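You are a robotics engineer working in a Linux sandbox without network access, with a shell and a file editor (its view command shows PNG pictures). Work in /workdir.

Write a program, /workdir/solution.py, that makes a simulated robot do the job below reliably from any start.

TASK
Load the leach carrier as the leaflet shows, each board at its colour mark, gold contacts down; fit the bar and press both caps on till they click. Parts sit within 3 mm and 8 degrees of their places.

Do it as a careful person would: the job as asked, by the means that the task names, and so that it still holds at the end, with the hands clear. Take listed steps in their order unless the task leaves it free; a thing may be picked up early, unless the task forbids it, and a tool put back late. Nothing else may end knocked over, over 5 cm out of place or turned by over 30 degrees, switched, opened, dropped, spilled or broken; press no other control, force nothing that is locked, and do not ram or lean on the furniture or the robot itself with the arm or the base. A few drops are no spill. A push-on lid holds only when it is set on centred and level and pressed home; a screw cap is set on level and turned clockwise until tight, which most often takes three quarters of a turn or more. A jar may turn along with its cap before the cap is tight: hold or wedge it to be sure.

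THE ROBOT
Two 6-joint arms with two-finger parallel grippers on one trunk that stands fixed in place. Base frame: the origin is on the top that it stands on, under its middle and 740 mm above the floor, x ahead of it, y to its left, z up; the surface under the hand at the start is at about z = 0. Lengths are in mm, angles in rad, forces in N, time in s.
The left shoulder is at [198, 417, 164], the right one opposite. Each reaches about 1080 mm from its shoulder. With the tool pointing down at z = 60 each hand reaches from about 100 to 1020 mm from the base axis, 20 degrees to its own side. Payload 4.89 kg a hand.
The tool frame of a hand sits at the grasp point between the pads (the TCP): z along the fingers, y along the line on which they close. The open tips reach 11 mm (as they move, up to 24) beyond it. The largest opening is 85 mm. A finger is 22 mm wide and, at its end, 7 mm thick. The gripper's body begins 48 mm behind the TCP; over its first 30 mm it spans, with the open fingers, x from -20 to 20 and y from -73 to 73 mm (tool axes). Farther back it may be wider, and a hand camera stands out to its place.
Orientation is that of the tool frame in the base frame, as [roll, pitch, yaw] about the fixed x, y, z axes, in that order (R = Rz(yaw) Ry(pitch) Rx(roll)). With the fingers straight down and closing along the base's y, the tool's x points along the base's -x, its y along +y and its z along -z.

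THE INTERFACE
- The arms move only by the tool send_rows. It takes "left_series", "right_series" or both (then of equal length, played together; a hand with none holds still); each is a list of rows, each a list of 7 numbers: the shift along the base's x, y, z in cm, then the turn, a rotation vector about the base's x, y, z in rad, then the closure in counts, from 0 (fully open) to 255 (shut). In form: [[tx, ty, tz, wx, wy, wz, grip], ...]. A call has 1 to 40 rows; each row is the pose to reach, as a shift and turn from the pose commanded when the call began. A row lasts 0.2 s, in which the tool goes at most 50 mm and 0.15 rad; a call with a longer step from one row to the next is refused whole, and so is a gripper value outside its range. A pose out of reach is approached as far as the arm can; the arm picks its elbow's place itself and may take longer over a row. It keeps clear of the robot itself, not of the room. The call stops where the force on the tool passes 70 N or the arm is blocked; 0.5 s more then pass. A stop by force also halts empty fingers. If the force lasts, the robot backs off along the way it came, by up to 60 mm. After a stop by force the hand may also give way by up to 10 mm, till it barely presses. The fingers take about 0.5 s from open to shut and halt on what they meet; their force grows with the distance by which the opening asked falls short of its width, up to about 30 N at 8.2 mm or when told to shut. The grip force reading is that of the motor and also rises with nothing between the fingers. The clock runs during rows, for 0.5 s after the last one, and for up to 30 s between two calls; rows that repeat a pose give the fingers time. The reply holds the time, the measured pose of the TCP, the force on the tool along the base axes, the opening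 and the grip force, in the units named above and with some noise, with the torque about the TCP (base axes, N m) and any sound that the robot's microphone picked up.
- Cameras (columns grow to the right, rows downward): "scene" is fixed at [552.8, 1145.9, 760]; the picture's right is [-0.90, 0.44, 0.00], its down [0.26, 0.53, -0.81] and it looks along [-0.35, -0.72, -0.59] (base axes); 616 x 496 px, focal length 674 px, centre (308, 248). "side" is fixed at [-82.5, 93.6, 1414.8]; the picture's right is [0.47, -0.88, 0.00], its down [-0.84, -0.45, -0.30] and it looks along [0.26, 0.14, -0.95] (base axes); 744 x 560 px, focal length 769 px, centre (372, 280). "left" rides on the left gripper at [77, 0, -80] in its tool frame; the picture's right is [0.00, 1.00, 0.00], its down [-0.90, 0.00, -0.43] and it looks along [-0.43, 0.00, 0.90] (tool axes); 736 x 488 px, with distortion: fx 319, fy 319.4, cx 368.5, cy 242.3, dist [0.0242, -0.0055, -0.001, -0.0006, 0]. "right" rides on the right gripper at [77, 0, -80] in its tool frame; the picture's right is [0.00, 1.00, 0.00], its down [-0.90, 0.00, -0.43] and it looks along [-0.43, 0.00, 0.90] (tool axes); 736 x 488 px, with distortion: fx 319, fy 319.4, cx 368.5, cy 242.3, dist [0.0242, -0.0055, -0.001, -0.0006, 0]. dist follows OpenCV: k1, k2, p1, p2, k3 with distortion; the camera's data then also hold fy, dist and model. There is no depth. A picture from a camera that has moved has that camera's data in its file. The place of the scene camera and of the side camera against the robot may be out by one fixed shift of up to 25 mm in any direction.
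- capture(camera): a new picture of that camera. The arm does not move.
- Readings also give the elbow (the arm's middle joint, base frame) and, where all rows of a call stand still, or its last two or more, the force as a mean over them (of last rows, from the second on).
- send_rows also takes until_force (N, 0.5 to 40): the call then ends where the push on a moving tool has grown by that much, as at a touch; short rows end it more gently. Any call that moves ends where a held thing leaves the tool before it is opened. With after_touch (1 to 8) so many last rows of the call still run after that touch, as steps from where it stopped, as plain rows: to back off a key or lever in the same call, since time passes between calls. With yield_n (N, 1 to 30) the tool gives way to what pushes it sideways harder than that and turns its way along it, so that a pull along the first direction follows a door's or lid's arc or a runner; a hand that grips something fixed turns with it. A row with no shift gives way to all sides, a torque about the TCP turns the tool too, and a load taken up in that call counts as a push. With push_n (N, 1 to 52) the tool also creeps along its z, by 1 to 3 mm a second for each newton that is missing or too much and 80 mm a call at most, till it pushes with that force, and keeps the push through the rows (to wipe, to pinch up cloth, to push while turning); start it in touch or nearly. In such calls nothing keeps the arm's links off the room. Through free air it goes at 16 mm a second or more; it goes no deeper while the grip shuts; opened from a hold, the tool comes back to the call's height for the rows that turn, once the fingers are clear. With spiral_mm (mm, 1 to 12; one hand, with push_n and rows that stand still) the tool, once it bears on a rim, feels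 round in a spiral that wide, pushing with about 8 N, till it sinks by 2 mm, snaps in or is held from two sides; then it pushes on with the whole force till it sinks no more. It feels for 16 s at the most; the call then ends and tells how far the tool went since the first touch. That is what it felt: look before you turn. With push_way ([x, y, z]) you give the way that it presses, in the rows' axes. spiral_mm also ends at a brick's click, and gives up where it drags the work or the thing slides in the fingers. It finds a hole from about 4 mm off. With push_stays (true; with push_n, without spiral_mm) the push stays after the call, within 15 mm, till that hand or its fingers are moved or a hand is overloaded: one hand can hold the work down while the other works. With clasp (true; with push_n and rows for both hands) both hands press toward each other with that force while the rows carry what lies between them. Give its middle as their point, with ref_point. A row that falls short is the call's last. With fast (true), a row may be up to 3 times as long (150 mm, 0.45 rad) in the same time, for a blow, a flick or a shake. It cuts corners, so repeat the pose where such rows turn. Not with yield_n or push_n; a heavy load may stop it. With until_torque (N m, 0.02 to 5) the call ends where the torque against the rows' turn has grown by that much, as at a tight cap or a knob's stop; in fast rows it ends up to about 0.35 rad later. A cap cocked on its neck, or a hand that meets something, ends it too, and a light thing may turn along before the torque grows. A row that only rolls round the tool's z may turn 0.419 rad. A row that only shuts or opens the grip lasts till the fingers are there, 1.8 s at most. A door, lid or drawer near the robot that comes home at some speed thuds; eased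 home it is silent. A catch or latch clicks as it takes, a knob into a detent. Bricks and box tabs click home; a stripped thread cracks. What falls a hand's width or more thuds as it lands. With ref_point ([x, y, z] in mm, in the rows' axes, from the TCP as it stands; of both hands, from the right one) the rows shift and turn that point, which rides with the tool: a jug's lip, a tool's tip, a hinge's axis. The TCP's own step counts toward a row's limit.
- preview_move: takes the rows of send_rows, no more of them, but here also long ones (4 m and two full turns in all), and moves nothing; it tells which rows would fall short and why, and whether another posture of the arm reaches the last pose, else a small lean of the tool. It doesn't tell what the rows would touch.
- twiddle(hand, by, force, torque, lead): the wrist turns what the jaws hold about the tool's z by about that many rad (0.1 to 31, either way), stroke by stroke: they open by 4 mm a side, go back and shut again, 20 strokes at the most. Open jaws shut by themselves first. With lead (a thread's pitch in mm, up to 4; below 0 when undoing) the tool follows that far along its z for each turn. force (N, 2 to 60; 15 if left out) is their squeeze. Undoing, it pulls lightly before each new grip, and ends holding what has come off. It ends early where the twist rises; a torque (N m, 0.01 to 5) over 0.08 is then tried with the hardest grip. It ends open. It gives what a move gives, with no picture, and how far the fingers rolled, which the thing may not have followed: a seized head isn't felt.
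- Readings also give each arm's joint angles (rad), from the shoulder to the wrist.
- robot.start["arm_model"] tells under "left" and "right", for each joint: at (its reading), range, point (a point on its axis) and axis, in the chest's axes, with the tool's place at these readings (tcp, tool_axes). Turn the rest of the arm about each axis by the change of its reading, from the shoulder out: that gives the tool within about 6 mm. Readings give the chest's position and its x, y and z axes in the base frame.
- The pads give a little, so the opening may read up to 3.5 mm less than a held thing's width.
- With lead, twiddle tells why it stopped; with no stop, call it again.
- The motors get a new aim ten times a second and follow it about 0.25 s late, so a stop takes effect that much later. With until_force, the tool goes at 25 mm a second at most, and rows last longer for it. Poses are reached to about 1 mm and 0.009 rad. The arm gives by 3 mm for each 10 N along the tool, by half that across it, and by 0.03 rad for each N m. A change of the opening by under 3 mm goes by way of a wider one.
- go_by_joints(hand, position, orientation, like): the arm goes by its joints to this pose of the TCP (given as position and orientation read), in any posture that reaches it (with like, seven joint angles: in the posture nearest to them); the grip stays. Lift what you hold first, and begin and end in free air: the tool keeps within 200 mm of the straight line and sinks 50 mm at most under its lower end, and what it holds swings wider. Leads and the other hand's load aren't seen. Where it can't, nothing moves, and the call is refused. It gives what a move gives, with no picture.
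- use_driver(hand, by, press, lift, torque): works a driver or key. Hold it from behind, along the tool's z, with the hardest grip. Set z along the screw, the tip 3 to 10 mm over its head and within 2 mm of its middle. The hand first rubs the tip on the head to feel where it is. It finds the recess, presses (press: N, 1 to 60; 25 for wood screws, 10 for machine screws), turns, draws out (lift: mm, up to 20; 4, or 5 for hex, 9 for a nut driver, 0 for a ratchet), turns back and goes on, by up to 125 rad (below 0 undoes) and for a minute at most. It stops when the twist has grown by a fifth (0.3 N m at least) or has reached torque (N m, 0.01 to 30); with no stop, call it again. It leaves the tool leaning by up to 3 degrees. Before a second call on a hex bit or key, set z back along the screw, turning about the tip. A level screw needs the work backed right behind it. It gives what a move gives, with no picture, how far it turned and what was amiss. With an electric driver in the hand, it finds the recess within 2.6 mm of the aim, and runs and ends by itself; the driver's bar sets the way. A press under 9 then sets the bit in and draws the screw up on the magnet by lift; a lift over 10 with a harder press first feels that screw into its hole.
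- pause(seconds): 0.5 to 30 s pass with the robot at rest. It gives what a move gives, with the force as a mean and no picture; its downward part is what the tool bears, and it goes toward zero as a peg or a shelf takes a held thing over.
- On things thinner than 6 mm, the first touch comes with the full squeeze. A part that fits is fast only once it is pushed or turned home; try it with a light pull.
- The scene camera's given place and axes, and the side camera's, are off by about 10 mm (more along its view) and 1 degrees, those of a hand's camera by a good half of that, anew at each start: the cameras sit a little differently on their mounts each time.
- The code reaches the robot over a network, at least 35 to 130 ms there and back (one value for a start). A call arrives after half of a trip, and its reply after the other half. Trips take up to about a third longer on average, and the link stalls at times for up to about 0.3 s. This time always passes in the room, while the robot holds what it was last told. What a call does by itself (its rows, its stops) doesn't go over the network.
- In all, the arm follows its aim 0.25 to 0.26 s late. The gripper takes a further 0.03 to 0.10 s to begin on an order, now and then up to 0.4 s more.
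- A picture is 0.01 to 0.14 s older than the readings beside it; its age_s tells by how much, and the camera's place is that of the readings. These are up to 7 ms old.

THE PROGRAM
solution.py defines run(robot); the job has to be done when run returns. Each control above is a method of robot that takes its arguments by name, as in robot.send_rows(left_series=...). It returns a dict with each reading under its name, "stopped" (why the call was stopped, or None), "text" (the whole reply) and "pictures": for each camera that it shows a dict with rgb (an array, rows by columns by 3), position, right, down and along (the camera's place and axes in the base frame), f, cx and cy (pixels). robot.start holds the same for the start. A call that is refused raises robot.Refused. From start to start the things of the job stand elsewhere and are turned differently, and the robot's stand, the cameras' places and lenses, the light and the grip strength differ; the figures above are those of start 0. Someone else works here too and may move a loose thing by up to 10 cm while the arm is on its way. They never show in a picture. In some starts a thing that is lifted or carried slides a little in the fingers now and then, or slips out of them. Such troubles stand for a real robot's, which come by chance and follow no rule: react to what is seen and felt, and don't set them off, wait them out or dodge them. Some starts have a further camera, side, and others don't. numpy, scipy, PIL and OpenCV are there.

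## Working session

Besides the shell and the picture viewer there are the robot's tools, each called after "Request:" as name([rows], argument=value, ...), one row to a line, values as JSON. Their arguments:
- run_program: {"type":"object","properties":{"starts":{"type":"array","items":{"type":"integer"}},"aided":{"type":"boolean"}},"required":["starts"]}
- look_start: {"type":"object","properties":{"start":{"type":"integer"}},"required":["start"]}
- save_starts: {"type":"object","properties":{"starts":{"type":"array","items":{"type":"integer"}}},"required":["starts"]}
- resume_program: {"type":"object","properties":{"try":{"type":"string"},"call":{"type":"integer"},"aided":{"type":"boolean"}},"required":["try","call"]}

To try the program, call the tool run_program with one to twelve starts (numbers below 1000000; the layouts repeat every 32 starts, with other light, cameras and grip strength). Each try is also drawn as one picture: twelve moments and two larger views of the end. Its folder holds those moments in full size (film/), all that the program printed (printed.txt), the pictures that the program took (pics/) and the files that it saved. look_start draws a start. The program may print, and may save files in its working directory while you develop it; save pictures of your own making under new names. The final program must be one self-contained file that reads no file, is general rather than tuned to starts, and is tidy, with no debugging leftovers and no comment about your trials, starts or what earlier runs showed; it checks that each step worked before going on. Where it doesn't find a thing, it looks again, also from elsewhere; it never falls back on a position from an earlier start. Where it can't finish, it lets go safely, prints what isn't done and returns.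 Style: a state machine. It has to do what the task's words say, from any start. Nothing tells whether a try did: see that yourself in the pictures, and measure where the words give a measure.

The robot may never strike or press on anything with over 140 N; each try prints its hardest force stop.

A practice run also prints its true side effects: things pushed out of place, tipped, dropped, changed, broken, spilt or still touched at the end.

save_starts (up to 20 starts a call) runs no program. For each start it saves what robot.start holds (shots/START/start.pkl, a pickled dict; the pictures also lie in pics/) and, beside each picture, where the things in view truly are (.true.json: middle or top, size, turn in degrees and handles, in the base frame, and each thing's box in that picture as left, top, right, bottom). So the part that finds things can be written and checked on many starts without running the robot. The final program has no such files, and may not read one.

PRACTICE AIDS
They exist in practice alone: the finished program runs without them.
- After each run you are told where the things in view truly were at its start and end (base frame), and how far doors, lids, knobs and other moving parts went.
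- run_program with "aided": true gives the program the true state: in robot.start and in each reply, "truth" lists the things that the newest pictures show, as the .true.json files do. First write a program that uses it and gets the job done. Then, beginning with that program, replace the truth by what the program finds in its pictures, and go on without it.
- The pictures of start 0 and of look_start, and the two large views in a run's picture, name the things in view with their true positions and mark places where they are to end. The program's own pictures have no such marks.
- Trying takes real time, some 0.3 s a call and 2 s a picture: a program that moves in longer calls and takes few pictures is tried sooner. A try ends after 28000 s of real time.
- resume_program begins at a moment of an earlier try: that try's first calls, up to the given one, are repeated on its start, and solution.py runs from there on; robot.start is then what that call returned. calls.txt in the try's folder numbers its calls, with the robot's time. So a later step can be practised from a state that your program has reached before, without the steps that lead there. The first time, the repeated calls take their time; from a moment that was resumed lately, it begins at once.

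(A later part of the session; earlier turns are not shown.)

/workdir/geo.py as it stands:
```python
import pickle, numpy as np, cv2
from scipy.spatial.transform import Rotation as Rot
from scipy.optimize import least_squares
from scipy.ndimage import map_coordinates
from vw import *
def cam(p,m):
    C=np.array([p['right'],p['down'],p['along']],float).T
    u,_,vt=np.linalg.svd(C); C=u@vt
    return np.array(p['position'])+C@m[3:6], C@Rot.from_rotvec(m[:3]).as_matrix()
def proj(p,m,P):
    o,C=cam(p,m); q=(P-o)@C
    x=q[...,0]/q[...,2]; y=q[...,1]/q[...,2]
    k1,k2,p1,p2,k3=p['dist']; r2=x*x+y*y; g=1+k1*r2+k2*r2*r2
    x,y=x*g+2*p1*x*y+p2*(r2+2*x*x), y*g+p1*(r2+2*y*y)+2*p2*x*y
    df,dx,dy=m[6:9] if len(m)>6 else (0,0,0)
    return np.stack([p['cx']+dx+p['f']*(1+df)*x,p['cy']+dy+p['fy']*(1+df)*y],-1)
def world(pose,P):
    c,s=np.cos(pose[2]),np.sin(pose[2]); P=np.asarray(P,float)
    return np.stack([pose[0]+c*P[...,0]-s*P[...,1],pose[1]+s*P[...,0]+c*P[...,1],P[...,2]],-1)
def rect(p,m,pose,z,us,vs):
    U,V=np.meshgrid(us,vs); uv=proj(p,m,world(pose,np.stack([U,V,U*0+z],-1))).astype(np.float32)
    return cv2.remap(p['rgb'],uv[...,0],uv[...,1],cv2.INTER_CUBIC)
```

```bash
cd /workdir && ls && cat src/p1_geometry.py
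```

```text
ba.py
devlib.py
exp.py
geo.py
meas.py
meas2.py
meas3.py
meas4.py
mont.py
off.py
pics
runs
shots
solution.py
src
start0
survey.py
survey2.py
t1.py
top.py
truths.json
v
vw.py
x1.npy
"""Loads the leach carrier: dividers, boards, clamp bar and caps, in the leaflet's order.

Everything is found with the two hand cameras, which are first calibrated on the carrier.
Lengths are in mm and angles in rad; a pose is a 4 x 4 matrix in the base frame.
"""
import itertools
from dataclasses import dataclass, field

import cv2
import numpy as np
from scipy.optimize import least_squares
from scipy.spatial.transform import Rotation

# The carrier and the racks are trays with like slots. A tray's x runs across its slots and its y
# along them; the carrier's x points to its red end.
TRAY_TOP = 17.0
TRAY_HALF_WIDTH = 74.9
SLOT_HALF_MOUTH = 3.35
STOP_TOP = 14.0
SLOT_FLOOR = 8.0
CARRIER_PITCH = 20.0
CARRIER_HALF_LENGTH = 141.0
RACK_PITCH = 22.0
POST_X = 128.0
POST_SHOULDER = 39.0
PIN_TOP = 58.0

# A board's frame lies in the middle of its top edge, with x along it and y toward its chips.
BOARD_HEIGHT = 30.0
BOARD_TOP = SLOT_FLOOR + BOARD_HEIGHT
BOARD_LENGTH = {"yellow": 140.0, "green": 133.35, "blue": 67.6, "red": 133.35}
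HALF_SLOT_Y = 35.9
LOADING_ORDER = ("yellow", "green", "blue", "red")
SLOT_COLOURS = 3 * ["green"] + ["yellow"] + 3 * ["blue"] + ["yellow"] + 3 * ["red"]

BAR_HALF_LENGTH = 142.5
BAR_HALF_WIDTH = 15.0
BAR_THICKNESS = 8.0
BAR_HOLE_RADIUS = 4.8
HANDLE_TOP = 48.0
HANDLE_WIDTH = 12.0
CAP_RADIUS = 11.0
CAP_HEIGHT = 16.0

# The robot.
ARM_BASE = {"left": np.array([60.0, 420.0]), "right": np.array([60.0, -420.0])}
MAST = np.array([0.0, 0.0])
WRIST_OFFSET = 127.0
FULL_GAP = 85.0
WORK_AREA = ((20.0, 620.0), (-400.0, 660.0))


class Trouble(Exception):
    """A step did not work out."""


def pose(x=0.0, y=0.0, z=0.0, yaw=0.0, pitch=0.0, roll=0.0):
    result = np.eye(4)
    result[:3, :3] = Rotation.from_euler("xyz", [roll, pitch, yaw]).as_matrix()
    result[:3, 3] = x, y, z
    return result


def twist(vector):
    """The pose for a rotation vector followed by a shift."""
    result = np.eye(4)
    result[:3, :3] = Rotation.from_rotvec(vector[:3]).as_matrix()
    result[:3, 3] = vector[3:]
    return result


def shifted(frame, shift):
    result = frame.copy()
    result[:3, 3] += shift
    return result


def raised(frame, height):
    return shifted(frame, (0.0, 0.0, height))


def inverse(frame):
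    return np.linalg.inv(frame)


def apply(frame, points):
    return np.asarray(points, float) @ frame[:3, :3].T + frame[:3, 3]


def turn_between(start, end):
    return Rotation.from_matrix(end[:3, :3] @ start[:3, :3].T).as_rotvec()


def heading(frame):
    """The yaw of a frame, read from its y axis."""
    return np.arctan2(-frame[0, 1], frame[1, 1])


def wrap(angle):
    return (angle + np.pi) % (2 * np.pi) - np.pi


def distance(a, b):
    return float(np.linalg.norm(np.asarray(a)[:2] - np.asarray(b)[:2]))


def lattice(xs, ys, zs):
    """All points with these coordinates, as an n x 3 array."""
    return np.stack(np.meshgrid(xs, ys, zs, indexing="ij"), -1).reshape(-1, 3).astype(float)


def circle(count):
    angles = np.arange(count) * 2 * np.pi / count
    return np.stack([np.cos(angles), np.sin(angles), np.zeros(count)], 1)


FINGERS_DOWN = pose(yaw=np.pi, roll=np.pi)
HALF_TURN = pose(yaw=np.pi)
CAMERA_ON_TOOL = pose(77.0, 0.0, -80.0, pitch=-0.445) @ pose(yaw=np.pi / 2)


def tool_pose(x, y, z, yaw=0.0, pitch=0.0):
    """A tool pointing down, its camera behind it as seen along yaw."""
    return pose(x, y, z, yaw, pitch) @ FINGERS_DOWN


def tip_reach(gap):
    """How far the fingertips stand beyond the TCP at this opening."""
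    return 24.0 - 13.0 * (max(gap, 0.0) / FULL_GAP) ** 2.5


@dataclass(eq=False)
class Berth:
    """The room for one board in a tray."""
    tray: "Tray"
    x: float
    y: float
    colour: str
    chips: int = 1
    filled: bool = False

    @property
    def length(self):
        return BOARD_LENGTH[self.colour]

    @property
    def frame(self):
        return self.tray.frame @ pose(self.x, self.y, BOARD_TOP, -self.chips * np.pi / 2)


@dataclass(eq=False)
class Tray:
    frame: np.ndarray
    slots: int
    is_carrier: bool = False
    berths: list = field(default_factory=list)
    bar_fitted: bool = False

    @property
    def slot_xs(self):
        pitch = CARRIER_PITCH if self.is_carrier else RACK_PITCH
        return (np.arange(self.slots) - (self.slots - 1) / 2) * pitch

    @property
    def half_length(self):
        return CARRIER_HALF_LENGTH if self.is_carrier else self.slots * RACK_PITCH / 2

    @property
    def centre(self):
        return self.frame[:3, 3]

    @property
    def corners(self):
        return apply(self.frame, lattice([-self.half_length, self.half_length],
                                         [-TRAY_HALF_WIDTH, TRAY_HALF_WIDTH], [TRAY_TOP]))

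    def covers(self, points, margin=0.0):
        local = np.abs(apply(inverse(self.frame), points))
        return (local[..., 0] < self.half_length + margin) & (local[..., 1] < TRAY_HALF_WIDTH + margin)

    def blocks(self):
        """What stands on the tray, as boxes (lowest corner, highest corner) in its frame."""
        boxes = [((b.x - 2.0, b.y - b.length / 2 - 1, TRAY_TOP), (b.x + 2.0, b.y + b.length / 2 + 1, BOARD_TOP + 1))
                 for b in self.berths if b.filled]
        if self.is_carrier:
            boxes += [((x - 12, -12, TRAY_TOP), (x + 12, 12, PIN_TOP + 6)) for x in (-POST_X, POST_X)]
        if self.bar_fitted:
            boxes += [((-145, -17, POST_SHOULDER), (145, 17, POST_SHOULDER + BAR_THICKNESS)),
                      ((-57, -8, POST_SHOULDER), (57, 8, POST_SHOULDER + HANDLE_TOP))]
        return boxes

    def in_sight(self, eye, points):
        """Which points nothing on the tray hides from the eye, all in the tray's frame."""
        clear = np.ones(len(points), bool)
        rays = eye - points
        rays[np.abs(rays) < 1e-6] = 1e-6
        for low, high in self.blocks():
            a, b = (np.array(low) - points) / rays, (np.array(high) - points) / rays
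            enter, leave = np.minimum(a, b).max(1), np.maximum(a, b).min(1)
            clear &= (enter > leave) | (leave <= 0)
        return clear


def berths_of(tray, x, colour):
    ys = (-HALF_SLOT_Y, HALF_SLOT_Y) if colour == "blue" else (0.0,)
    return [Berth(tray, x, y, colour) for y in ys]


def new_carrier(frame):
    carrier = Tray(frame, len(SLOT_COLOURS), is_carrier=True)
    for x, colour in zip(carrier.slot_xs, SLOT_COLOURS):
        carrier.berths += berths_of(carrier, x, colour)
    return carrier
```

```bash
cd /workdir && cat src/p2_vision.py
```

```text
# ---------------------------------------------------------------------------------------------
# Cameras and edge fitting

class Camera:
    """A hand camera at one place. mount is its measured error against the nominal mounting."""

    def __init__(self, lens, tool, gap, mount=None):
        self.lens, self.tool, self.gap = lens, tool, gap
        self.margin = 10.0 if mount is None else 3.0
        self.remount(np.zeros(6) if mount is None else mount)

    def remount(self, mount):
        self.frame = self.tool @ CAMERA_ON_TOOL @ twist(mount)
        self.eye = self.frame[:3, 3]

    def project(self, points):
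        local = (np.asarray(points, float) - self.eye) @ self.frame[:3, :3]
        depth = np.maximum(local[..., 2], 1e-3)
        x, y = np.clip(local[..., 0] / depth, -2, 2), np.clip(local[..., 1] / depth, -2, 2)
        k1, k2, p1, p2, k3 = self.lens.get("dist", np.zeros(5))
        r2 = x * x + y * y
        gain = 1 + r2 * (k1 + r2 * (k2 + r2 * k3))
        x, y = x * gain + 2 * p1 * x * y + p2 * (r2 + 2 * x * x), y * gain + p1 * (r2 + 2 * y * y) + 2 * p2 * x * y
        return np.stack([self.lens["cx"] + self.lens["f"] * x,
                         self.lens["cy"] + self.lens.get("fy", self.lens["f"]) * y], -1)

    def frames(self, points, border=6.0):
        """Which points fall within the picture."""
        pixels = self.project(points)
        size = np.array(self.lens["rgb"].shape[1::-1])
        return np.all((pixels > border) & (pixels < size - 1 - border), -1)

    def shows(self, points, border=6.0):
        """Which points fall within the picture and are not behind the gripper."""
        to_tool = inverse(self.tool)
        eye, local = apply(to_tool, self.eye), apply(to_tool, points)
        tip, half, m = tip_reach(self.gap), self.gap / 2, self.margin
        seen = self.frames(points, border)
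        for x in (13.0, 0.0, -13.0):
            share = (eye[0] - x) / np.maximum(eye[0] - local[..., 0], 1e-3)
            y = np.abs(eye[1] + share * (local[..., 1] - eye[1]))
            z = eye[2] + share * (local[..., 2] - eye[2])
            finger = (z < tip + m) & (y > half - m) & (y < half + 14 + m)
            linkage = (z < tip - 34 + m) & (y < half + 55 + m) & (y > half - 25 - m)
            seen &= (share > 1) | ~(finger | linkage | (z < -44 + m))
        return seen


class View(Camera):
    """A picture from a hand camera."""

    def __init__(self, picture, gap, mount=None):
        nominal = np.eye(4)
        nominal[:3, :3] = Rotation.from_matrix(np.stack([picture[k] for k in ("right", "down", "along")], 1)).as_matrix()
        nominal[:3, 3] = picture["position"]
        super().__init__(picture, nominal @ inverse(CAMERA_ON_TOOL), gap, mount)
        self.rgb = np.asarray(picture["rgb"], np.float32)
        self.grey = self.rgb.mean(2)

    def sample(self, points, image=None):
        return read_pixels(self.rgb if image is None else image, self.project(points))


def read_pixels(image, pixels):
    """The image's values at an array of pixel places (n x 2 or n x m x 2)."""
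    grid = pixels.astype(np.float32).reshape(pixels.shape[0], -1, 2)
    values = cv2.remap(image, grid, None, cv2.INTER_CUBIC, borderMode=cv2.BORDER_REPLICATE)
    return values.reshape(pixels.shape[:-1] + image.shape[2:])


def unit(vectors):
    return vectors / np.maximum(np.linalg.norm(vectors, axis=-1, keepdims=True), 1e-9)


def colour_masks(rgb):
    """For each colour of the job, which of these values have it."""
    hsv = cv2.cvtColor(np.clip(rgb, 0, 255).astype(np.float32).reshape(-1, 1, 3), cv2.COLOR_RGB2HSV)
    hue, saturation, value = (hsv[..., k].reshape(rgb.shape[:-1]) for k in range(3))
    vivid = (saturation > 0.42) & (saturation * value > 14)
    return {"yellow": vivid & (hue > 34) & (hue < 62) & (saturation > 0.55),
            "green": vivid & (hue > 95) & (hue < 175),
            "blue": vivid & (hue > 205) & (hue < 260),
            "red": vivid & ((hue > 340) | (hue < 22)),
            "orange": vivid & (hue > 6) & (hue < 32) & (saturation > 0.55)}


@dataclass
class Edges:
    """Points on a thing's level edges, with normals toward the brighter side and a kind each."""
    points: np.ndarray
    normals: np.ndarray
    kinds: np.ndarray

    @staticmethod
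    def join(parts):
        """parts holds (points, normal or normals, kind)."""
        return Edges(np.concatenate([p for p, _, _ in parts]),
                     np.concatenate([np.broadcast_to(np.asarray(n, float), p.shape) for p, n, _ in parts]),
                     np.concatenate([np.full(len(p), kind) for p, _, kind in parts]))

    def __getitem__(self, chosen):
        return Edges(self.points[chosen], self.normals[chosen], self.kinds[chosen])


class Trace:
    """Where a view shows the edges that lie within reach (mm) of their expected places."""

    def __init__(self, view, frame, edges, reach, image=None):
        self.view = view
        edges = edges[view.shows(apply(frame, edges.points))]
        self.expected = edges.kinds
        self.edges, self.pixels, self.across, self.scale = edges, np.zeros((0, 2)), np.zeros((0, 2)), np.zeros(0)
        if len(edges.kinds):
            self._search(view.grey if image is None else image, frame, reach)

    def _search(self, image, frame, reach):
        view, edges = self.view, self.edges
        pixels = view.project(apply(frame, edges.points))
        along = unit(view.project(apply(frame, edges.points + np.cross(edges.normals, (0, 0, 1.0)))) - pixels)
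        across = along[:, ::-1] * (-1, 1)
        scale = np.sum(across * (view.project(apply(frame, edges.points + edges.normals)) - pixels), 1)
        across, scale = across * np.sign(scale)[:, None], np.abs(scale)
        limit = np.clip(reach * scale, 2.0, 45.0)
        offsets = np.arange(-limit.max() - 1, limit.max() + 1.01, 0.25)
        lines = pixels[:, None] + offsets[None, :, None] * across[:, None]
        profile = np.mean([read_pixels(image, lines + k * along[:, None]) for k in (-1.2, 0, 1.2)], 0)
        slope, offsets = profile[:, 6:] - profile[:, :-6], offsets[3:-3]
        inner = np.where(np.abs(offsets[1:-1]) <= limit[:, None], slope[:, 1:-1], 0)
        peaks = (inner >= slope[:, :-2]) & (inner > slope[:, 2:]) & (inner > 0.3 * inner.max(1, keepdims=True))
        # A slot's mouth is the outermost of the steps that lead down into the slot.
        outermost = peaks.shape[1] - np.argmax(peaks[:, ::-1], 1)
        best = np.where(edges.kinds == "slot", outermost, np.argmax(inner * peaks, 1) + 1)
        rows = np.arange(len(best))
        a, b, c = slope[rows, best - 1], slope[rows, best], slope[rows, best + 1]
        offset = offsets[best] + 0.25 * np.clip((a - c) / np.minimum(2 * (a - 2 * b + c), -1e-6), -1, 1)
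        found = peaks.any(1) & (b > 2.0 + 0.035 * np.abs(profile).max(1))
        self.edges, self.across, self.scale = edges[found], across[found], scale[found]
        self.pixels = (pixels + offset[:, None] * across)[found]

    def errors(self, frame):
        """How far (mm) each found edge lies from where this frame puts it."""
        return np.sum((self.view.project(apply(frame, self.edges.points)) - self.pixels) * self.across, 1) / self.scale

    def support(self, frame, kind, tolerance=0.8):
        """The number of points of this kind that agree with the frame, and their share."""
        agree = np.abs(self.errors(frame)) < np.maximum(tolerance, 0.8 / self.scale)
        count = int(np.sum(agree & (self.edges.kinds == kind)))
        return count, count / max(np.sum(self.expected == kind), 1)


def slid(frame, step):
    """The frame moved within its own xy plane; the turn is given as mm at 100 mm."""
    return frame @ pose(step[0], step[1], 0.0, step[2] / 100)


def fit_flat(trace, frame, softness):
    """The frame, slid and turned to match the trace best."""
    def errors(step):
        return np.r_[trace.errors(slid(frame, step)), 0.02 * step]
    return slid(frame, least_squares(errors, np.zeros(3), loss="cauchy", f_scale=softness).x)


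def fit_mount(traces, frame, mount, softness):
    """The flat frame and the camera's mounting error that match the traces best."""
    def errors(x):
        for trace in traces:
            trace.view.remount(x[3:] * scales)
        return np.concatenate([t.errors(slid(frame, x[:3])) for t in traces] + [0.02 * x[3:]])
    scales = np.array([0.002, 0.002, 0.002, 1.0, 1.0, 1.0])
    best = least_squares(errors, np.r_[np.zeros(3), mount / scales], loss="cauchy", f_scale=softness).x
    errors(best)
    return slid(frame, best[:3]), best[3:] * scales


class TopView:
    """A view redrawn as seen from above on the level z: rows run along x and columns along y."""

    def __init__(self, view, z, area=WORK_AREA, step=2.0):
        xs, ys = np.arange(*area[0], step), np.arange(*area[1], step)
        self.step = step
        self.points = lattice(xs, ys, [z]).reshape(len(xs), len(ys), 3)
        self.valid = view.shows(self.points, 2.0)
        for spot, radius in ((ARM_BASE["left"], 85), (ARM_BASE["right"], 85), (MAST, 55)):
            self.valid &= np.linalg.norm(self.points[..., :2] - spot, axis=-1) > radius
        pixels_per_step = step * view.lens["f"] / (view.eye[2] - z)
        smooth = cv2.GaussianBlur(view.rgb, (0, 0), max(0.4 * pixels_per_step, 0.3))
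        self.rgb = np.clip(view.sample(self.points, smooth), 0, 255)

    def best_box(self, contrast, half_size, bonus=None):
        """The box in which contrast stands out most against all four of its sides: (score, frame)."""
        side = int(np.hypot(*self.valid.shape))
        length, width = (int(round(2 * h / self.step)) for h in half_size)
        rim = int(round(12 / self.step))
        layers = np.dstack([self.valid, contrast * self.valid,
                            self.valid * (0 if bonus is None else bonus)]).astype(np.float32)

        def attempt(angle):
            warp = cv2.getRotationMatrix2D((self.valid.shape[1] / 2, self.valid.shape[0] / 2), np.degrees(angle), 1)
            warp[:, 2] += (side - np.array(self.valid.shape[::-1])) / 2
            turned = cv2.warpAffine(layers, warp, (side, side))
            body = cv2.blur(turned, (width, length))
            inside = body[..., 1] / np.maximum(body[..., 0], 1e-3)
            flanks = []
            for axis, size, span in ((0, (width, rim), length), (1, (rim, length), width)):
                strip = cv2.blur(turned[..., :2], size)
                level = np.where(strip[..., 0] > 0.15, strip[..., 1] / np.maximum(strip[..., 0], 1e-3), np.nan)
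                for sign in (-1, 1):
                    flanks.append(np.nan_to_num(inside - np.roll(level, sign * (span + rim + 2) // 2, axis), nan=0.1))
            score = np.min(flanks, 0) + np.mean(flanks, 0) + body[..., 2]
            score[body[..., 0] < 0.6] = -9
            _, value, _, spot = cv2.minMaxLoc(score)
            column, row = cv2.invertAffineTransform(warp) @ (spot[0] - 0.5 * (1 - width % 2),
                                                             spot[1] - 0.5 * (1 - length % 2), 1)
            x, y = self.points[0, 0, :2] + self.step * np.array([row, column])
            return value, angle, pose(x, y, 0.0, -angle)

        rough = max((attempt(a) for a in np.radians(np.arange(0, 180, 6))), key=lambda r: r[0])
        score, _, frame = max((attempt(rough[1] + a) for a in np.radians([-3, -1.5, 0, 1.5, 3])), key=lambda r: r[0])
        return score, frame


def around(point, radius):
    return (point[0] - radius, point[0] + radius), (point[1] - radius, point[1] + radius)


# ---------------------------------------------------------------------------------------------
# The carrier and the racks

def tray_edges(tray, frame, view, with_slots):
    """The edges of the tray that the view can show if the tray lies at this frame."""
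    eye = apply(inverse(frame), view.eye)
    half = tray.half_length
    xs, ys = np.arange(-half + 5, half - 4, 4.0), np.arange(-68.0, 69.0, 4.0)
    parts = []
    for s in (-1, 1):
        if tray.is_carrier:
            parts.append((lattice(xs, [s * TRAY_HALF_WIDTH], [TRAY_TOP]), (0, -s, 0), "rail"))
            parts.append((lattice([s * half], ys, [TRAY_TOP]), (-s, 0, 0), "end"))
        else:
            # A rack is darker than the bench, so its silhouette counts.
            rail_z = 0.0 if s * eye[1] > TRAY_HALF_WIDTH else TRAY_TOP
            end_z = 0.0 if s * eye[0] > half else STOP_TOP
            parts.append((lattice(xs, [s * TRAY_HALF_WIDTH], [rail_z]), (0, s, 0), "rail"))
            parts.append((lattice([s * half], ys, [end_z]), (s, 0, 0), "end"))
        if with_slots:
            mouths = lattice(tray.slot_xs + s * SLOT_HALF_MOUTH, np.linspace(-62, 62, 16), [TRAY_TOP])
            parts.append((mouths, (s, 0, 0), "slot"))
    edges = Edges.join(parts)
    return edges[tray.in_sight(eye, edges.points)]


def tray_is_confirmed(trace, frame):
    rails, ends, slots = (trace.support(frame, kind) for kind in ("rail", "end", "slot"))
    across = (slots[0] >= 30 and slots[1] > 0.5) or (ends[0] >= 12 and ends[1] > 0.6)
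    return rails[0] >= 8 and rails[1] > 0.5 and across and (ends[1] > 0.4 or np.sum(trace.expected == "end") < 10)


def fit_tray(view, tray, frame, reach=6.0):
    """The tray's exact frame near the given one, or None if the view doesn't show it there."""
    stages = [(reach, False, 1.5), (reach / 2, False, 0.7)] if reach > 3 else []
    for span, with_slots, softness in stages + [(2.5, True, 0.5), (1.5, True, 0.25)]:
        trace = Trace(view, frame, tray_edges(tray, frame, view, with_slots), span)
        frame = fit_flat(trace, frame, softness)
    trace_log("fit", tray.slots, np.round(frame[:2, 3], 2), round(np.degrees(heading(frame)), 2), [(k, n, round(s, 2)) for k in ("rail", "end", "slot") for n, s in [trace.support(frame, k)]])  #DBG
    return frame if tray_is_confirmed(trace, frame) else None


def paleness(rgb):
    """High on the carrier, low on the racks and on whatever is coloured."""
    return np.log(rgb.min(-1) + 10)


def spot_tray(view, tray, area):
    """A rough frame for the tray within the area, turned as nearly like its last one as may be."""
    top = TopView(view, TRAY_TOP, area, 3.0)
    contrast = paleness(top.rgb) * (1 if tray.is_carrier else -1)
    score, frame = top.best_box(contrast, (tray.half_length, TRAY_HALF_WIDTH))
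    trace_log("spot", tray.slots, round(score, 2), np.round(frame[:2, 3], 1), round(np.degrees(heading(frame)), 1))  #DBG
    if score < 0.25:
        return None
    return frame if frame[:3, 0] @ tray.frame[:3, 0] > 0 else frame @ HALF_TURN


def spot_racks(view, carrier):
    """Rough middles of the dark, colourful boxes on the bench."""
    top = TopView(view, TRAY_TOP + 8, step=3.0)
    top.valid &= ~carrier.covers(top.points, 5.0)
    masks = colour_masks(top.rgb)
    colourful = 1.5 * (masks["yellow"] | masks["green"] | masks["blue"] | masks["red"])
    middles = []
    for _ in range(3):
        score, frame = top.best_box(-paleness(top.rgb), (2.7 * RACK_PITCH, TRAY_HALF_WIDTH), colourful)
        within = Tray(frame, 5).covers(top.points) & top.valid
        colours = sum(masks[colour][within].sum() >= 6 for colour in LOADING_ORDER)
        trace_log("rack?", round(score, 2), np.round(frame[:2, 3]), [int(masks[c][within].sum()) for c in LOADING_ORDER])  #DBG
        if score > 0.7 and colours >= 2:
            middles.append(frame[:3, 3])
        top.valid &= ~Tray(frame, 6).covers(top.points, 5.0)
    return middles


def identify_rack(view, middle):
    """The rack near this point, with the number of slots that fits its outline best."""
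    best, best_share = None, 0.0
    for slots in (4, 5, 6, 7):
        rack = Tray(np.eye(4), slots)
        rough = spot_tray(view, rack, around(middle, 140))
        if rough is None:
            continue
        rack.berths = [Berth(rack, x, 0.0, "yellow", filled=True) for x in rack.slot_xs]
        for guess in (rough, rough @ pose(yaw=np.pi / 2)):
            rack.frame = fit_tray(view, rack, guess, 12.0)
            if rack.frame is None:
                continue
            trace = Trace(view, rack.frame, tray_edges(rack, rack.frame, view, True), 1.5)
            share = sum(trace.support(rack.frame, kind)[1] for kind in ("rail", "end"))
            share += np.mean([top_edge_share(view, berth.frame, 120.0) for berth in rack.berths])
            if share > best_share:
                best, best_share = Tray(rack.frame, slots), share
    return best


def top_edge_share(view, frame, length):
    """Along what share of a board's top edge the view shows a thin bright line."""
    xs, ys = np.linspace(-0.45, 0.45, 20) * length, np.arange(-4.5, 4.6, 0.25)
    points = apply(frame, lattice(xs, ys, [0.0])).reshape(len(xs), len(ys), 3)
    points = points[view.shows(points).all(1)]
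    if len(points) < 3:
        return 0.0
    level = view.sample(points, view.rgb.max(2))
    ridge = level[:, 8:-8] / (np.maximum(level[:, :-16], level[:, 16:]) + 5)
    return float(np.mean(ridge.max(1) > 1.1))


def face_colours(view, tray, x, ys):
    """The share of each colour on the upper part of a board standing in the slot at x."""
    points = apply(tray.frame, lattice([x], ys, np.arange(BOARD_TOP - 14, BOARD_TOP - 2, 1.0)))
    points = points[view.shows(points)]
    if len(points) < 60:
        return None
    masks = colour_masks(view.sample(points))
    return {colour: float(masks[colour].mean()) for colour in LOADING_ORDER}


def read_rack(view, rack):
    """The boards in a rack seen from one end, or None if some slot is not plain to see."""
    eye = apply(inverse(rack.frame), view.eye)
    berths = []
    for x in rack.slot_xs:
        halves = [face_colours(view, rack, x, s * np.arange(6.0, 64.0)) for s in (-1, 1)]
        if None in halves:
            return None
        shares = {colour: (halves[0][colour] + halves[1][colour]) / 2 for colour in LOADING_ORDER}
        colour = max(shares, key=shares.get)
        trace_log("slot", x, {k: round(v, 2) for k, v in shares.items()})  #DBG
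        if shares[colour] < 0.08:
            continue
        if shares[colour] < 0.6 * sum(shares.values()):
            return None
        # Black chips cover much of one face.
        facing = 1 if eye[0] > x else -1
        chips = facing if sum(shares.values()) < 0.75 else -facing
        for berth, half in zip(berths_of(rack, x, colour), halves):
            berth.chips, berth.filled = chips, colour != "blue" or half[colour] > 0.08
            berths.append(berth)
    return berths


def mark_evidence(view, carrier):
    """Above zero if the marks on a side face show red toward the carrier's x, below zero if green."""
    eye = apply(inverse(carrier.frame), view.eye)
    if abs(eye[1]) < TRAY_HALF_WIDTH + 0.15 * eye[2]:
        return 0.0
    evidence = 0.0
    for x, colour in zip(carrier.slot_xs, SLOT_COLOURS):
        points = apply(carrier.frame, lattice(x + np.arange(-5.0, 6.0), [np.sign(eye[1]) * TRAY_HALF_WIDTH],
                                              np.arange(4.0, 14.0)))
        if colour in ("red", "green") and view.shows(points).all():
            masks = colour_masks(view.sample(points))
            evidence += np.sign(x) * (masks["red"].mean() - masks["green"].mean())
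    return evidence


def calibrate(views, carrier):
    """The camera's mounting error and the carrier's frame from several views of it, or None."""
    traces, frame = [], None
    for view in views:
        own, mount = spot_tray(view, carrier, around(carrier.centre, 260)), np.zeros(6)
        if own is None:
            continue
        for span, with_slots, softness in ((14, False, 2.5), (6, False, 1.0), (2.5, True, 0.5), (1.5, True, 0.3)):
            trace = Trace(view, own, tray_edges(carrier, own, view, with_slots), span)
            own, mount = fit_mount([trace], own, mount, softness)
        if tray_is_confirmed(trace, own):
            traces.append(trace)
            frame = own
    if len(traces) < 3:
        return None
    mount = np.zeros(6)
    for softness in (5.0, 1.0, 0.3):
        frame, mount = fit_mount(traces, frame, mount, softness)
    spread = [np.percentile(np.abs(trace.errors(frame)), 80) for trace in traces]
    trace_log("calibrated", np.round(mount, 4), np.round(frame[:2, 3], 2), round(np.degrees(heading(frame)), 2), np.round(spread, 2))  #DBG
    return (mount, frame) if max(spread) < 0.8 else None
```

```bash
cd /workdir && cat devlib.py off.py t1.py vw.py meas.py; ls runs
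```

```text
import numpy as np, time, pickle
from scipy.spatial.transform import Rotation as Rot
TCAM=np.array([[0,1,0],[-0.9025,0,-0.4307],[-0.4307,0,0.9025]]).T
def down(yaw=0,pitch=0):
    return Rot.from_euler('z',yaw)*Rot.from_euler('y',pitch)*Rot.from_euler('xyz',[np.pi,0,np.pi])
class Dev:
    def __init__(s,robot):
        s.r=robot; s.st=dict(robot.start); s.cmd={h:s.pose(h) for h in ('left','right')}; s.grip={'left':0,'right':0}; s.shots=[]; s.log=open('log.txt','w')
    def pose(s,h): return np.array(s.st[h+'_position']), Rot.from_euler('xyz', s.st[h+'_orientation'])
    def p(s,*a): print(*a,file=s.log,flush=True)
    def move(s,h,p,R=None,grip=None,hold=0,step=40,tag='',**kw):
        p0,R0=s.cmd[h]
        if R is None: R=R0
        if grip is None: grip=s.grip[h]
        s.grip[h]=grip
        d=np.array(p,float)-p0; w=(R*R0.inv()).as_rotvec()
        n=int(max(np.linalg.norm(d)/step,np.linalg.norm(w)/0.13))+1
        rows=[list(d*min(k,n)/n/10)+list(w*min(k,n)/n)+[grip] for k in range(1,n+1+hold)]
        r=s.r.send_rows(**{h+'_series':rows},**kw); s.st.update(r)
        s.cmd[h]=(np.array(p,float),R)
        q,Q=s.pose(h)
        s.p(tag,h,'t',r['clock'],'to',np.round(p,1),'err',np.round(q-p,2),np.round((Q*R.inv()).as_rotvec()*1000,1),'F',r[h+'_force'],r[h+'_ft_torque'],'gap',r[h+'_finger_gap'],r[h+'_finger_force'],r['stopped'] or '', [l for l in r['text'].split('\n') if not l.startswith(('left','right','chest','clock'))] or '')
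        if r['stopped']: s.cmd[h]=(q,Q)
        return r
    def shot(s,h,tag='',cam=None):
        c=s.r.capture(camera=cam or h)
        s.shots.append(dict(tag=tag,hand=h,pic=c['pictures'][cam or h],st={k:v for k,v in s.st.items() if k not in('pictures','arm_model')},truth=c.get('truth'),text=c['text']))
    def campose(s,cam,target,yaw=0):
        cam=np.array(cam,float); a=np.array(target,float)-cam; a/=np.linalg.norm(a)
        r=np.array([-np.sin(yaw),np.cos(yaw),0]); r-=a*(r@a); r/=np.linalg.norm(r)
        R=Rot.from_matrix(np.array([r,np.cross(a,r),a]).T@TCAM.T)
        return cam-R.apply([77,0,-80]),R
    def look(s,h,cam,target,yaw=0,tag=''):
        s.move(h,*s.campose(cam,target,yaw),hold=3,tag=tag); s.shot(h,tag)
    def save(s): pickle.dump(s.shots,open('shots.pkl','wb'))
import glob,pickle,json,time,sys,os,re
from PIL import Image
def trace_log(*a): print('   ',*a)
for f in sorted(glob.glob('/workdir/src/p*.py')): exec(compile(open(f).read(),f,'exec'))
from vw import grid,crop
np.set_printoptions(precision=3,suppress=True,linewidth=170,legacy='1.25')
exec(open('off.py').read())
S=pickle.load(open('runs/005_start1/shots.pkl','rb')); S8=pickle.load(open('runs/008_start1/shots.pkl','rb')); S9=pickle.load(open('runs/009_start1/shots.pkl','rb'))
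V=lambda s,m=None:View(s['pic'],s['st'][s['hand']+'_finger_gap'],m)
print(np.round(V(S[0]).tool,3),S[0]['st']['right_position'])
t=time.time(); v=V(S8[1]); c=new_carrier(np.eye(4)); c.frame=spot_tray(v,c,WORK_AREA); print(time.time()-t); mids=spot_racks(v,c); print(mids,time.time()-t)
m,c.frame=calibrate([V(S[i]) for i in (3,4,5,8)],c); print(time.time()-t)
print([mark_evidence(V(S[i],m),c) for i in range(10)])
for i in range(13): fit_tray(V(S[i],m),c,c.frame@pose(2,-3,0,.01))
print(time.time()-t)
r=identify_rack(V(S[19],m),[285,-100]); print(r.slots,r.frame[:2,3],time.time()-t)
r.berths=read_rack(V(S[17],m),r)
r.berths=read_rack(V(S[15],m),r); print(r.berths and [(b.x,b.y,b.colour,b.chips,b.filled) for b in r.berths])
for k in range(5): fit_tray(V(S9[k*7],m),r,r.frame)
for k in range(5): fit_tray(V(S9[k*7+3],m),c,c.frame)
import pickle,cv2,numpy as np,sys
def grid(ims,n):
    h=max(i.shape[0] for i in ims); w=max(i.shape[1] for i in ims)
    ims=[cv2.copyMakeBorder(i,0,h-i.shape[0],0,w-i.shape[1],0) for i in ims]
    while len(ims)%n: ims.append(np.zeros_like(ims[0]))
    return np.vstack([np.hstack(ims[k:k+n]) for k in range(0,len(ims),n)])
def crop(im,x0,y0,x1,y1,s,gain=1):
    return cv2.resize(np.clip(im[y0:y1,x0:x1,::-1].astype(float)*gain,0,255).astype(np.uint8),None,fx=s,fy=s,interpolation=cv2.INTER_CUBIC)
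from geo import *
S=pickle.load(open('runs/005_start1/shots.pkl','rb'))
x=np.load('x1.npy'); m=x[:6]; car=x[9:12]
def plane(p,o,a,b,ra,rb,res,g=10,gain=1.3):
    A,B=np.meshgrid(np.arange(*ra,res),np.arange(*rb,res))
    P=np.array(o,float)+A[...,None]*np.array(a)+B[...,None]*np.array(b)
    uv=proj(p,m,P).astype(np.float32); im=np.clip(cv2.remap(p['rgb'],uv[...,0],uv[...,1],cv2.INTER_CUBIC)[:,:,::-1]*gain,0,255).astype(np.uint8)
    for k in range(int(np.ceil(ra[0]/g)),int(ra[1]/g)+1):
        for l in range(int(np.ceil(rb[0]/g)),int(rb[1]/g)+1):
            cv2.circle(im,(int(round((k*g-ra[0])/res)),int(round((l*g-rb[0])/res))),2 if k==0 or l==0 else 1,(0,0,255) if k==0 or l==0 else (0,255,0),-1)
    return im
if __name__=='__main__':
    U=np.array([np.cos(car[2]),np.sin(car[2]),0]); V=np.array([-U[1],U[0],0]); Z=np.array([0,0,1.])
    ims=[]
    for i,s in [(5,1),(5,-1),(4,1),(1,-1)]:
        for z in (38,58):
            ims.append(plane(S[i]['pic'],np.r_[car[:2],z]+U*s*128,U,V,(-20,20),(-20,20),.15,5))
    cv2.imwrite('v/a.png',grid(ims,4))
003_start1
004_start5
005_start1
006_start1
007_start1
008_start1
009_start1
```

View /workdir/start0/pics/000_scene.png

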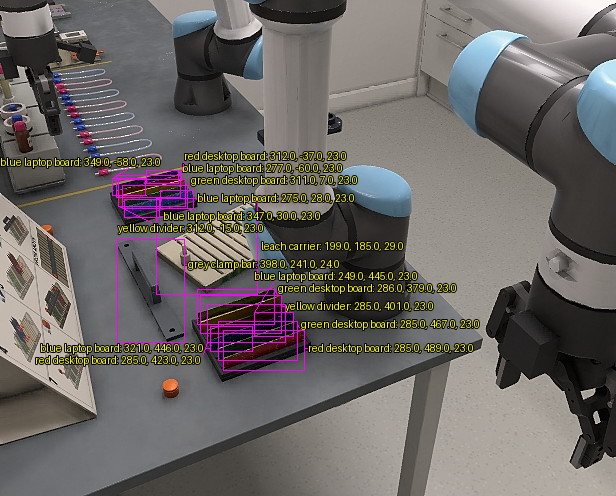

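```bash
cd /workdir && cat exp.py; python3 -c "
import json
t=json.load(open('truths.json'))
print(type(t), list(t.keys())[:3] if isinstance(t,dict) else len(t))
x=t['1'] if isinstance(t,dict) else t[1]
print(json.dumps(x)[:3500])
"; ls runs/009_start1; head -c 1800 runs/009_start1/log.txt
```

```text
def run(robot):
    d=Dev(robot); h='right'
    d.move('right',[400,-100,200],down(),220)
    for p,yaw in [([400,420,400],0.),([330,250,600],-0.4),([150,180,640],-0.8)]: d.move('left',p,down(yaw))
    p0,R0=d.pose(h)
    for q in ([20,0,48],[90,-30,48],[110,-70,40]):
        d.p(q,robot.preview_move(right_series=[list((np.array([200,0,48])-p0)/10)+[0,0,0,220],list((np.array(q)-p0)/10)+[0,0,0,220]])['text'][:150])
    d.move(h,[200,0,120],down(),255); d.move(h,[200,0,35]); d.move(h,[200,0,10],step=2,until_force=3,tag='table'); d.p(d.pose(h)[0])
    d.move(h,[200,0,120],grip=224)
    def fine(p,R=None):
        d.move(h,p,R)
    car=np.array([327.2,133.6]); a=np.radians(-89.3); U=np.array([np.cos(a),np.sin(a)]); V=np.array([-U[1],U[0]])
    for name,src,u,v in [('Y',(279,-110),40,0),('G',(283.2,-88.3),-60,0),('B',(252,-60),20,-35.7),('B',(323,-73.3),20,35.7),('R',(275,-131.7),100,0)]:
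        R=down(np.radians(-11))
        d.move(h,[*src,110],R,224,tag=name); d.shot(h,name+'hover')
        d.move(h,[*src,70]); d.move(h,[*src,47],until_force=4,tag='down'); d.shot(h,name+'low')
        d.move(h,d.cmd[h][0],grip=255,hold=2,tag='shut'); d.shot(h,name+'shut')
        d.move(h,[*src,62],step=5,tag='lift'); d.move(h,[*src,110])
        t=car+U*u+V*v; R=down(a+np.pi/2)
        d.move(h,[*t,110],R); d.move(h,[*t,85],R); d.shot(h,name+'over')
        d.move(h,[*t,60],R); d.shot(h,name+'near')
        d.move(h,[*t,43],R,step=2,until_force=4,tag='insert'); d.p(d.pose(h)[0]); d.shot(h,name+'in')
        d.move(h,d.cmd[h][0],grip=224,hold=2,tag='open')
        d.move(h,[*t,110],R); d.shot(h,name+'done')
        d.p([(t['name'],t['centre'],t['yaw'],t['tilt']) for t in d.shots[-1]['truth'] if abs(t['centre'][1]-133)<110])
    d.save()
<class 'dict'> ['0', '1', '2']
[{"name": "leach carrier", "centre": [328.0, 133.0, 29.0], "size": [285.0, 150.0, 58.0], "yaw": -89.0, "tilt": 0, "foot_top_z": [0.0, 58.0], "box": [-11, 23, 151, 206]}, {"name": "green desktop board", "centre": [331.0, 401.0, 23.0], "size": [133.0, 2.0, 30.0], "yaw": 1.0, "tilt": 0, "foot_top_z": [8.0, 38.0], "box": [228, 41, 268, 208]}, {"name": "green desktop board", "centre": [333.0, 313.0, 23.0], "size": [133.0, 2.0, 30.0], "yaw": 1.0, "tilt": 0, "foot_top_z": [8.0, 38.0], "box": [112, 44, 181, 210]}, {"name": "green desktop board", "centre": [283.0, -88.0, 23.0], "size": [133.0, 2.0, 30.0], "yaw": -11.0, "tilt": 0, "foot_top_z": [8.0, 38.0]}, {"name": "yellow divider", "centre": [332.0, 335.0, 23.0], "size": [140.0, 2.0, 30.0], "yaw": 1.0, "tilt": 0, "foot_top_z": [8.0, 38.0], "box": [138, 38, 203, 212]}, {"name": "blue laptop board", "centre": [295.0, 378.0, 23.0], "size": [68.0, 2.0, 30.0], "yaw":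 1.0, "tilt": 0, "foot_top_z": [8.0, 38.0], "box": [197, 37, 231, 131]}, {"name": "blue laptop board", "centre": [367.0, 380.0, 23.0], "size": [68.0, 2.0, 30.0], "yaw": 1.0, "tilt": 0, "foot_top_z": [8.0, 38.0], "box": [221, 133, 247, 212]}, {"name": "blue laptop board", "centre": [252.0, -60.0, 23.0], "size": [68.0, 2.0, 30.0], "yaw": -11.0, "tilt": 0, "foot_top_z": [8.0, 38.0]}, {"name": "blue laptop board", "centre": [323.0, -73.0, 23.0], "size": [68.0, 2.0, 30.0], "yaw": -11.0, "tilt": 0, "foot_top_z": [8.0, 38.0]}, {"name": "blue laptop board", "centre": [236.0, -147.0, 23.0], "size": [68.0, 2.0, 30.0], "yaw": -11.0, "tilt": 0, "foot_top_z": [8.0, 38.0]}, {"name": "blue laptop board", "centre": [306.0, -160.0, 23.0], "size": [68.0, 2.0, 30.0], "yaw": -11.0, "tilt": 0, "foot_top_z": [8.0, 38.0]}, {"name": "yellow divider", "centre": [279.0, -110.0, 23.0], "size": [140.0, 2.0, 30.0], "yaw": -11.0, "tilt": 0, "foot_top_z": [8.0, 38.0]}, {"name": "red desktop board", "centre": [330.0, 423.0, 23.0], "size": [133.0, 2.0, 30.0], "yaw": 1.0, "tilt": 0, "foot_top_z": [8.0, 38.0], "box": [256, 41, 290, 207]}, {"name": "red desktop board", "centre": [332.0, 357.0, 23.0], "size": [133.0, 2.0, 30.0], "yaw": 1.0, "tilt": 0, "foot_top_z": [8.0, 38.0], "box": [170, 42, 224, 209]}, {"name": "red desktop board", "centre": [275.0, -132.0, 23.0], "size": [133.0, 2.0, 30.0], "yaw": -11.0, "tilt": 0, "foot_top_z": [8.0, 38.0]}, {"name": "grey clamp bar", "centre": [460.0, 123.0, 24.0], "size": [285.0, 30.0, 48.0], "yaw": -84.0, "tilt": 0, "foot_top_z": [0.0, 48.0], "box": [-9, 224, 157, 276]}]
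calls.txt
film
film.png
log.txt
pics
printed.txt
shots.pkl
solution.py
 right t 1.9 to [ 400 -100  200] err [0.2 1.4 1. ] [3.6 2.  0.4] F [0.3, 0.1, 0.7] [-0.05, 0.05, -0.01] gap 12.2 0.1  
 left t 3.4 to [400 420 400] err [-0.9 -0.7 -0.7] [3.6 0.  0.6] F [-0.2, 0.0, 0.0] [-0.01, -0.01, 0.04] gap 85.2 0.1  
 left t 5.4 to [330 250 600] err [-2.3 -1.  -1. ] [ 3.1 -4.6 -3.6] F [-0.7, -0.3, -0.4] [0.0, -0.01, -0.02] gap 85.2 0.0  
 left t 7.1 to [150 180 640] err [-1.6  0.   0.1] [-1.  -3.2 -0.6] F [0.8, -0.3, -0.3] [0.01, 0.0, 0.0] gap 85.2 0.0  
[20, 0, 48] right hand would fall short: row 2 (row 2: the arm would meet the robot's body; short by 85.0 mm and 0.0 rad; no clear posture reaches the last pose f
[90, -30, 48] every row is in reach
[110, -70, 40] every row is in reach
 right t 9.0 to [200   0 120] err [-2.2  0.1  0.7] [-3.6 -4.   0.6] F [-0.9, -0.1, -0.5] [0.01, 0.04, -0.02] gap 0.0 20.4  
 right t 10.1 to [200   0  35] err [-1.2  0.6 -0.3] [-1.6  2.  -0.4] F [0.4, 0.4, -0.8] [0.0, 0.0, -0.01] gap 0.0 20.8  
table right t 12.3 to [200   0  10] err [ 0.2  0.8 13.9] [ 0.4 -0.  -0.4] F [0.8, -0.4, 0.9] [0.03, -0.01, 0.0] gap 0.0 20.4 stopped in row 8 (right hand): the force on the tool changed by as much as was asked; the commanded pose now lies on the row's line, as far along as the tool got ["stopped in row 8 (right hand): the force on the tool changed by as much as was asked; the commanded pose now lies on the row's line, as far along as the tool got"]
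[200.2   0.8  23.9]
 right t 13.5 to [200   0 120] err [-0.2 -0.   0.9] [1.2 0.  0.8] F [0.3, -0.7, -0.1] [0.0, 0.0, 0.0] gap 9.9 0.1  
Y right t 14.8 to [ 279 -110  110] err [-1.3 -0.6  0.7] [ 3.5 -0.7  0.4] F [-0.2, -0.3, -0.1] [0.04, 0.01, 0.0] gap 9.9 0.0  
 right t 15.8 to [ 279 -110   70] err [-1.2 -0.1 -0.4] [-3.3 -3.4  0.4] F [0.7, 0.3, 0.6] [-0.04, 0.04, -0.02] gap 9.9 0.0  
```

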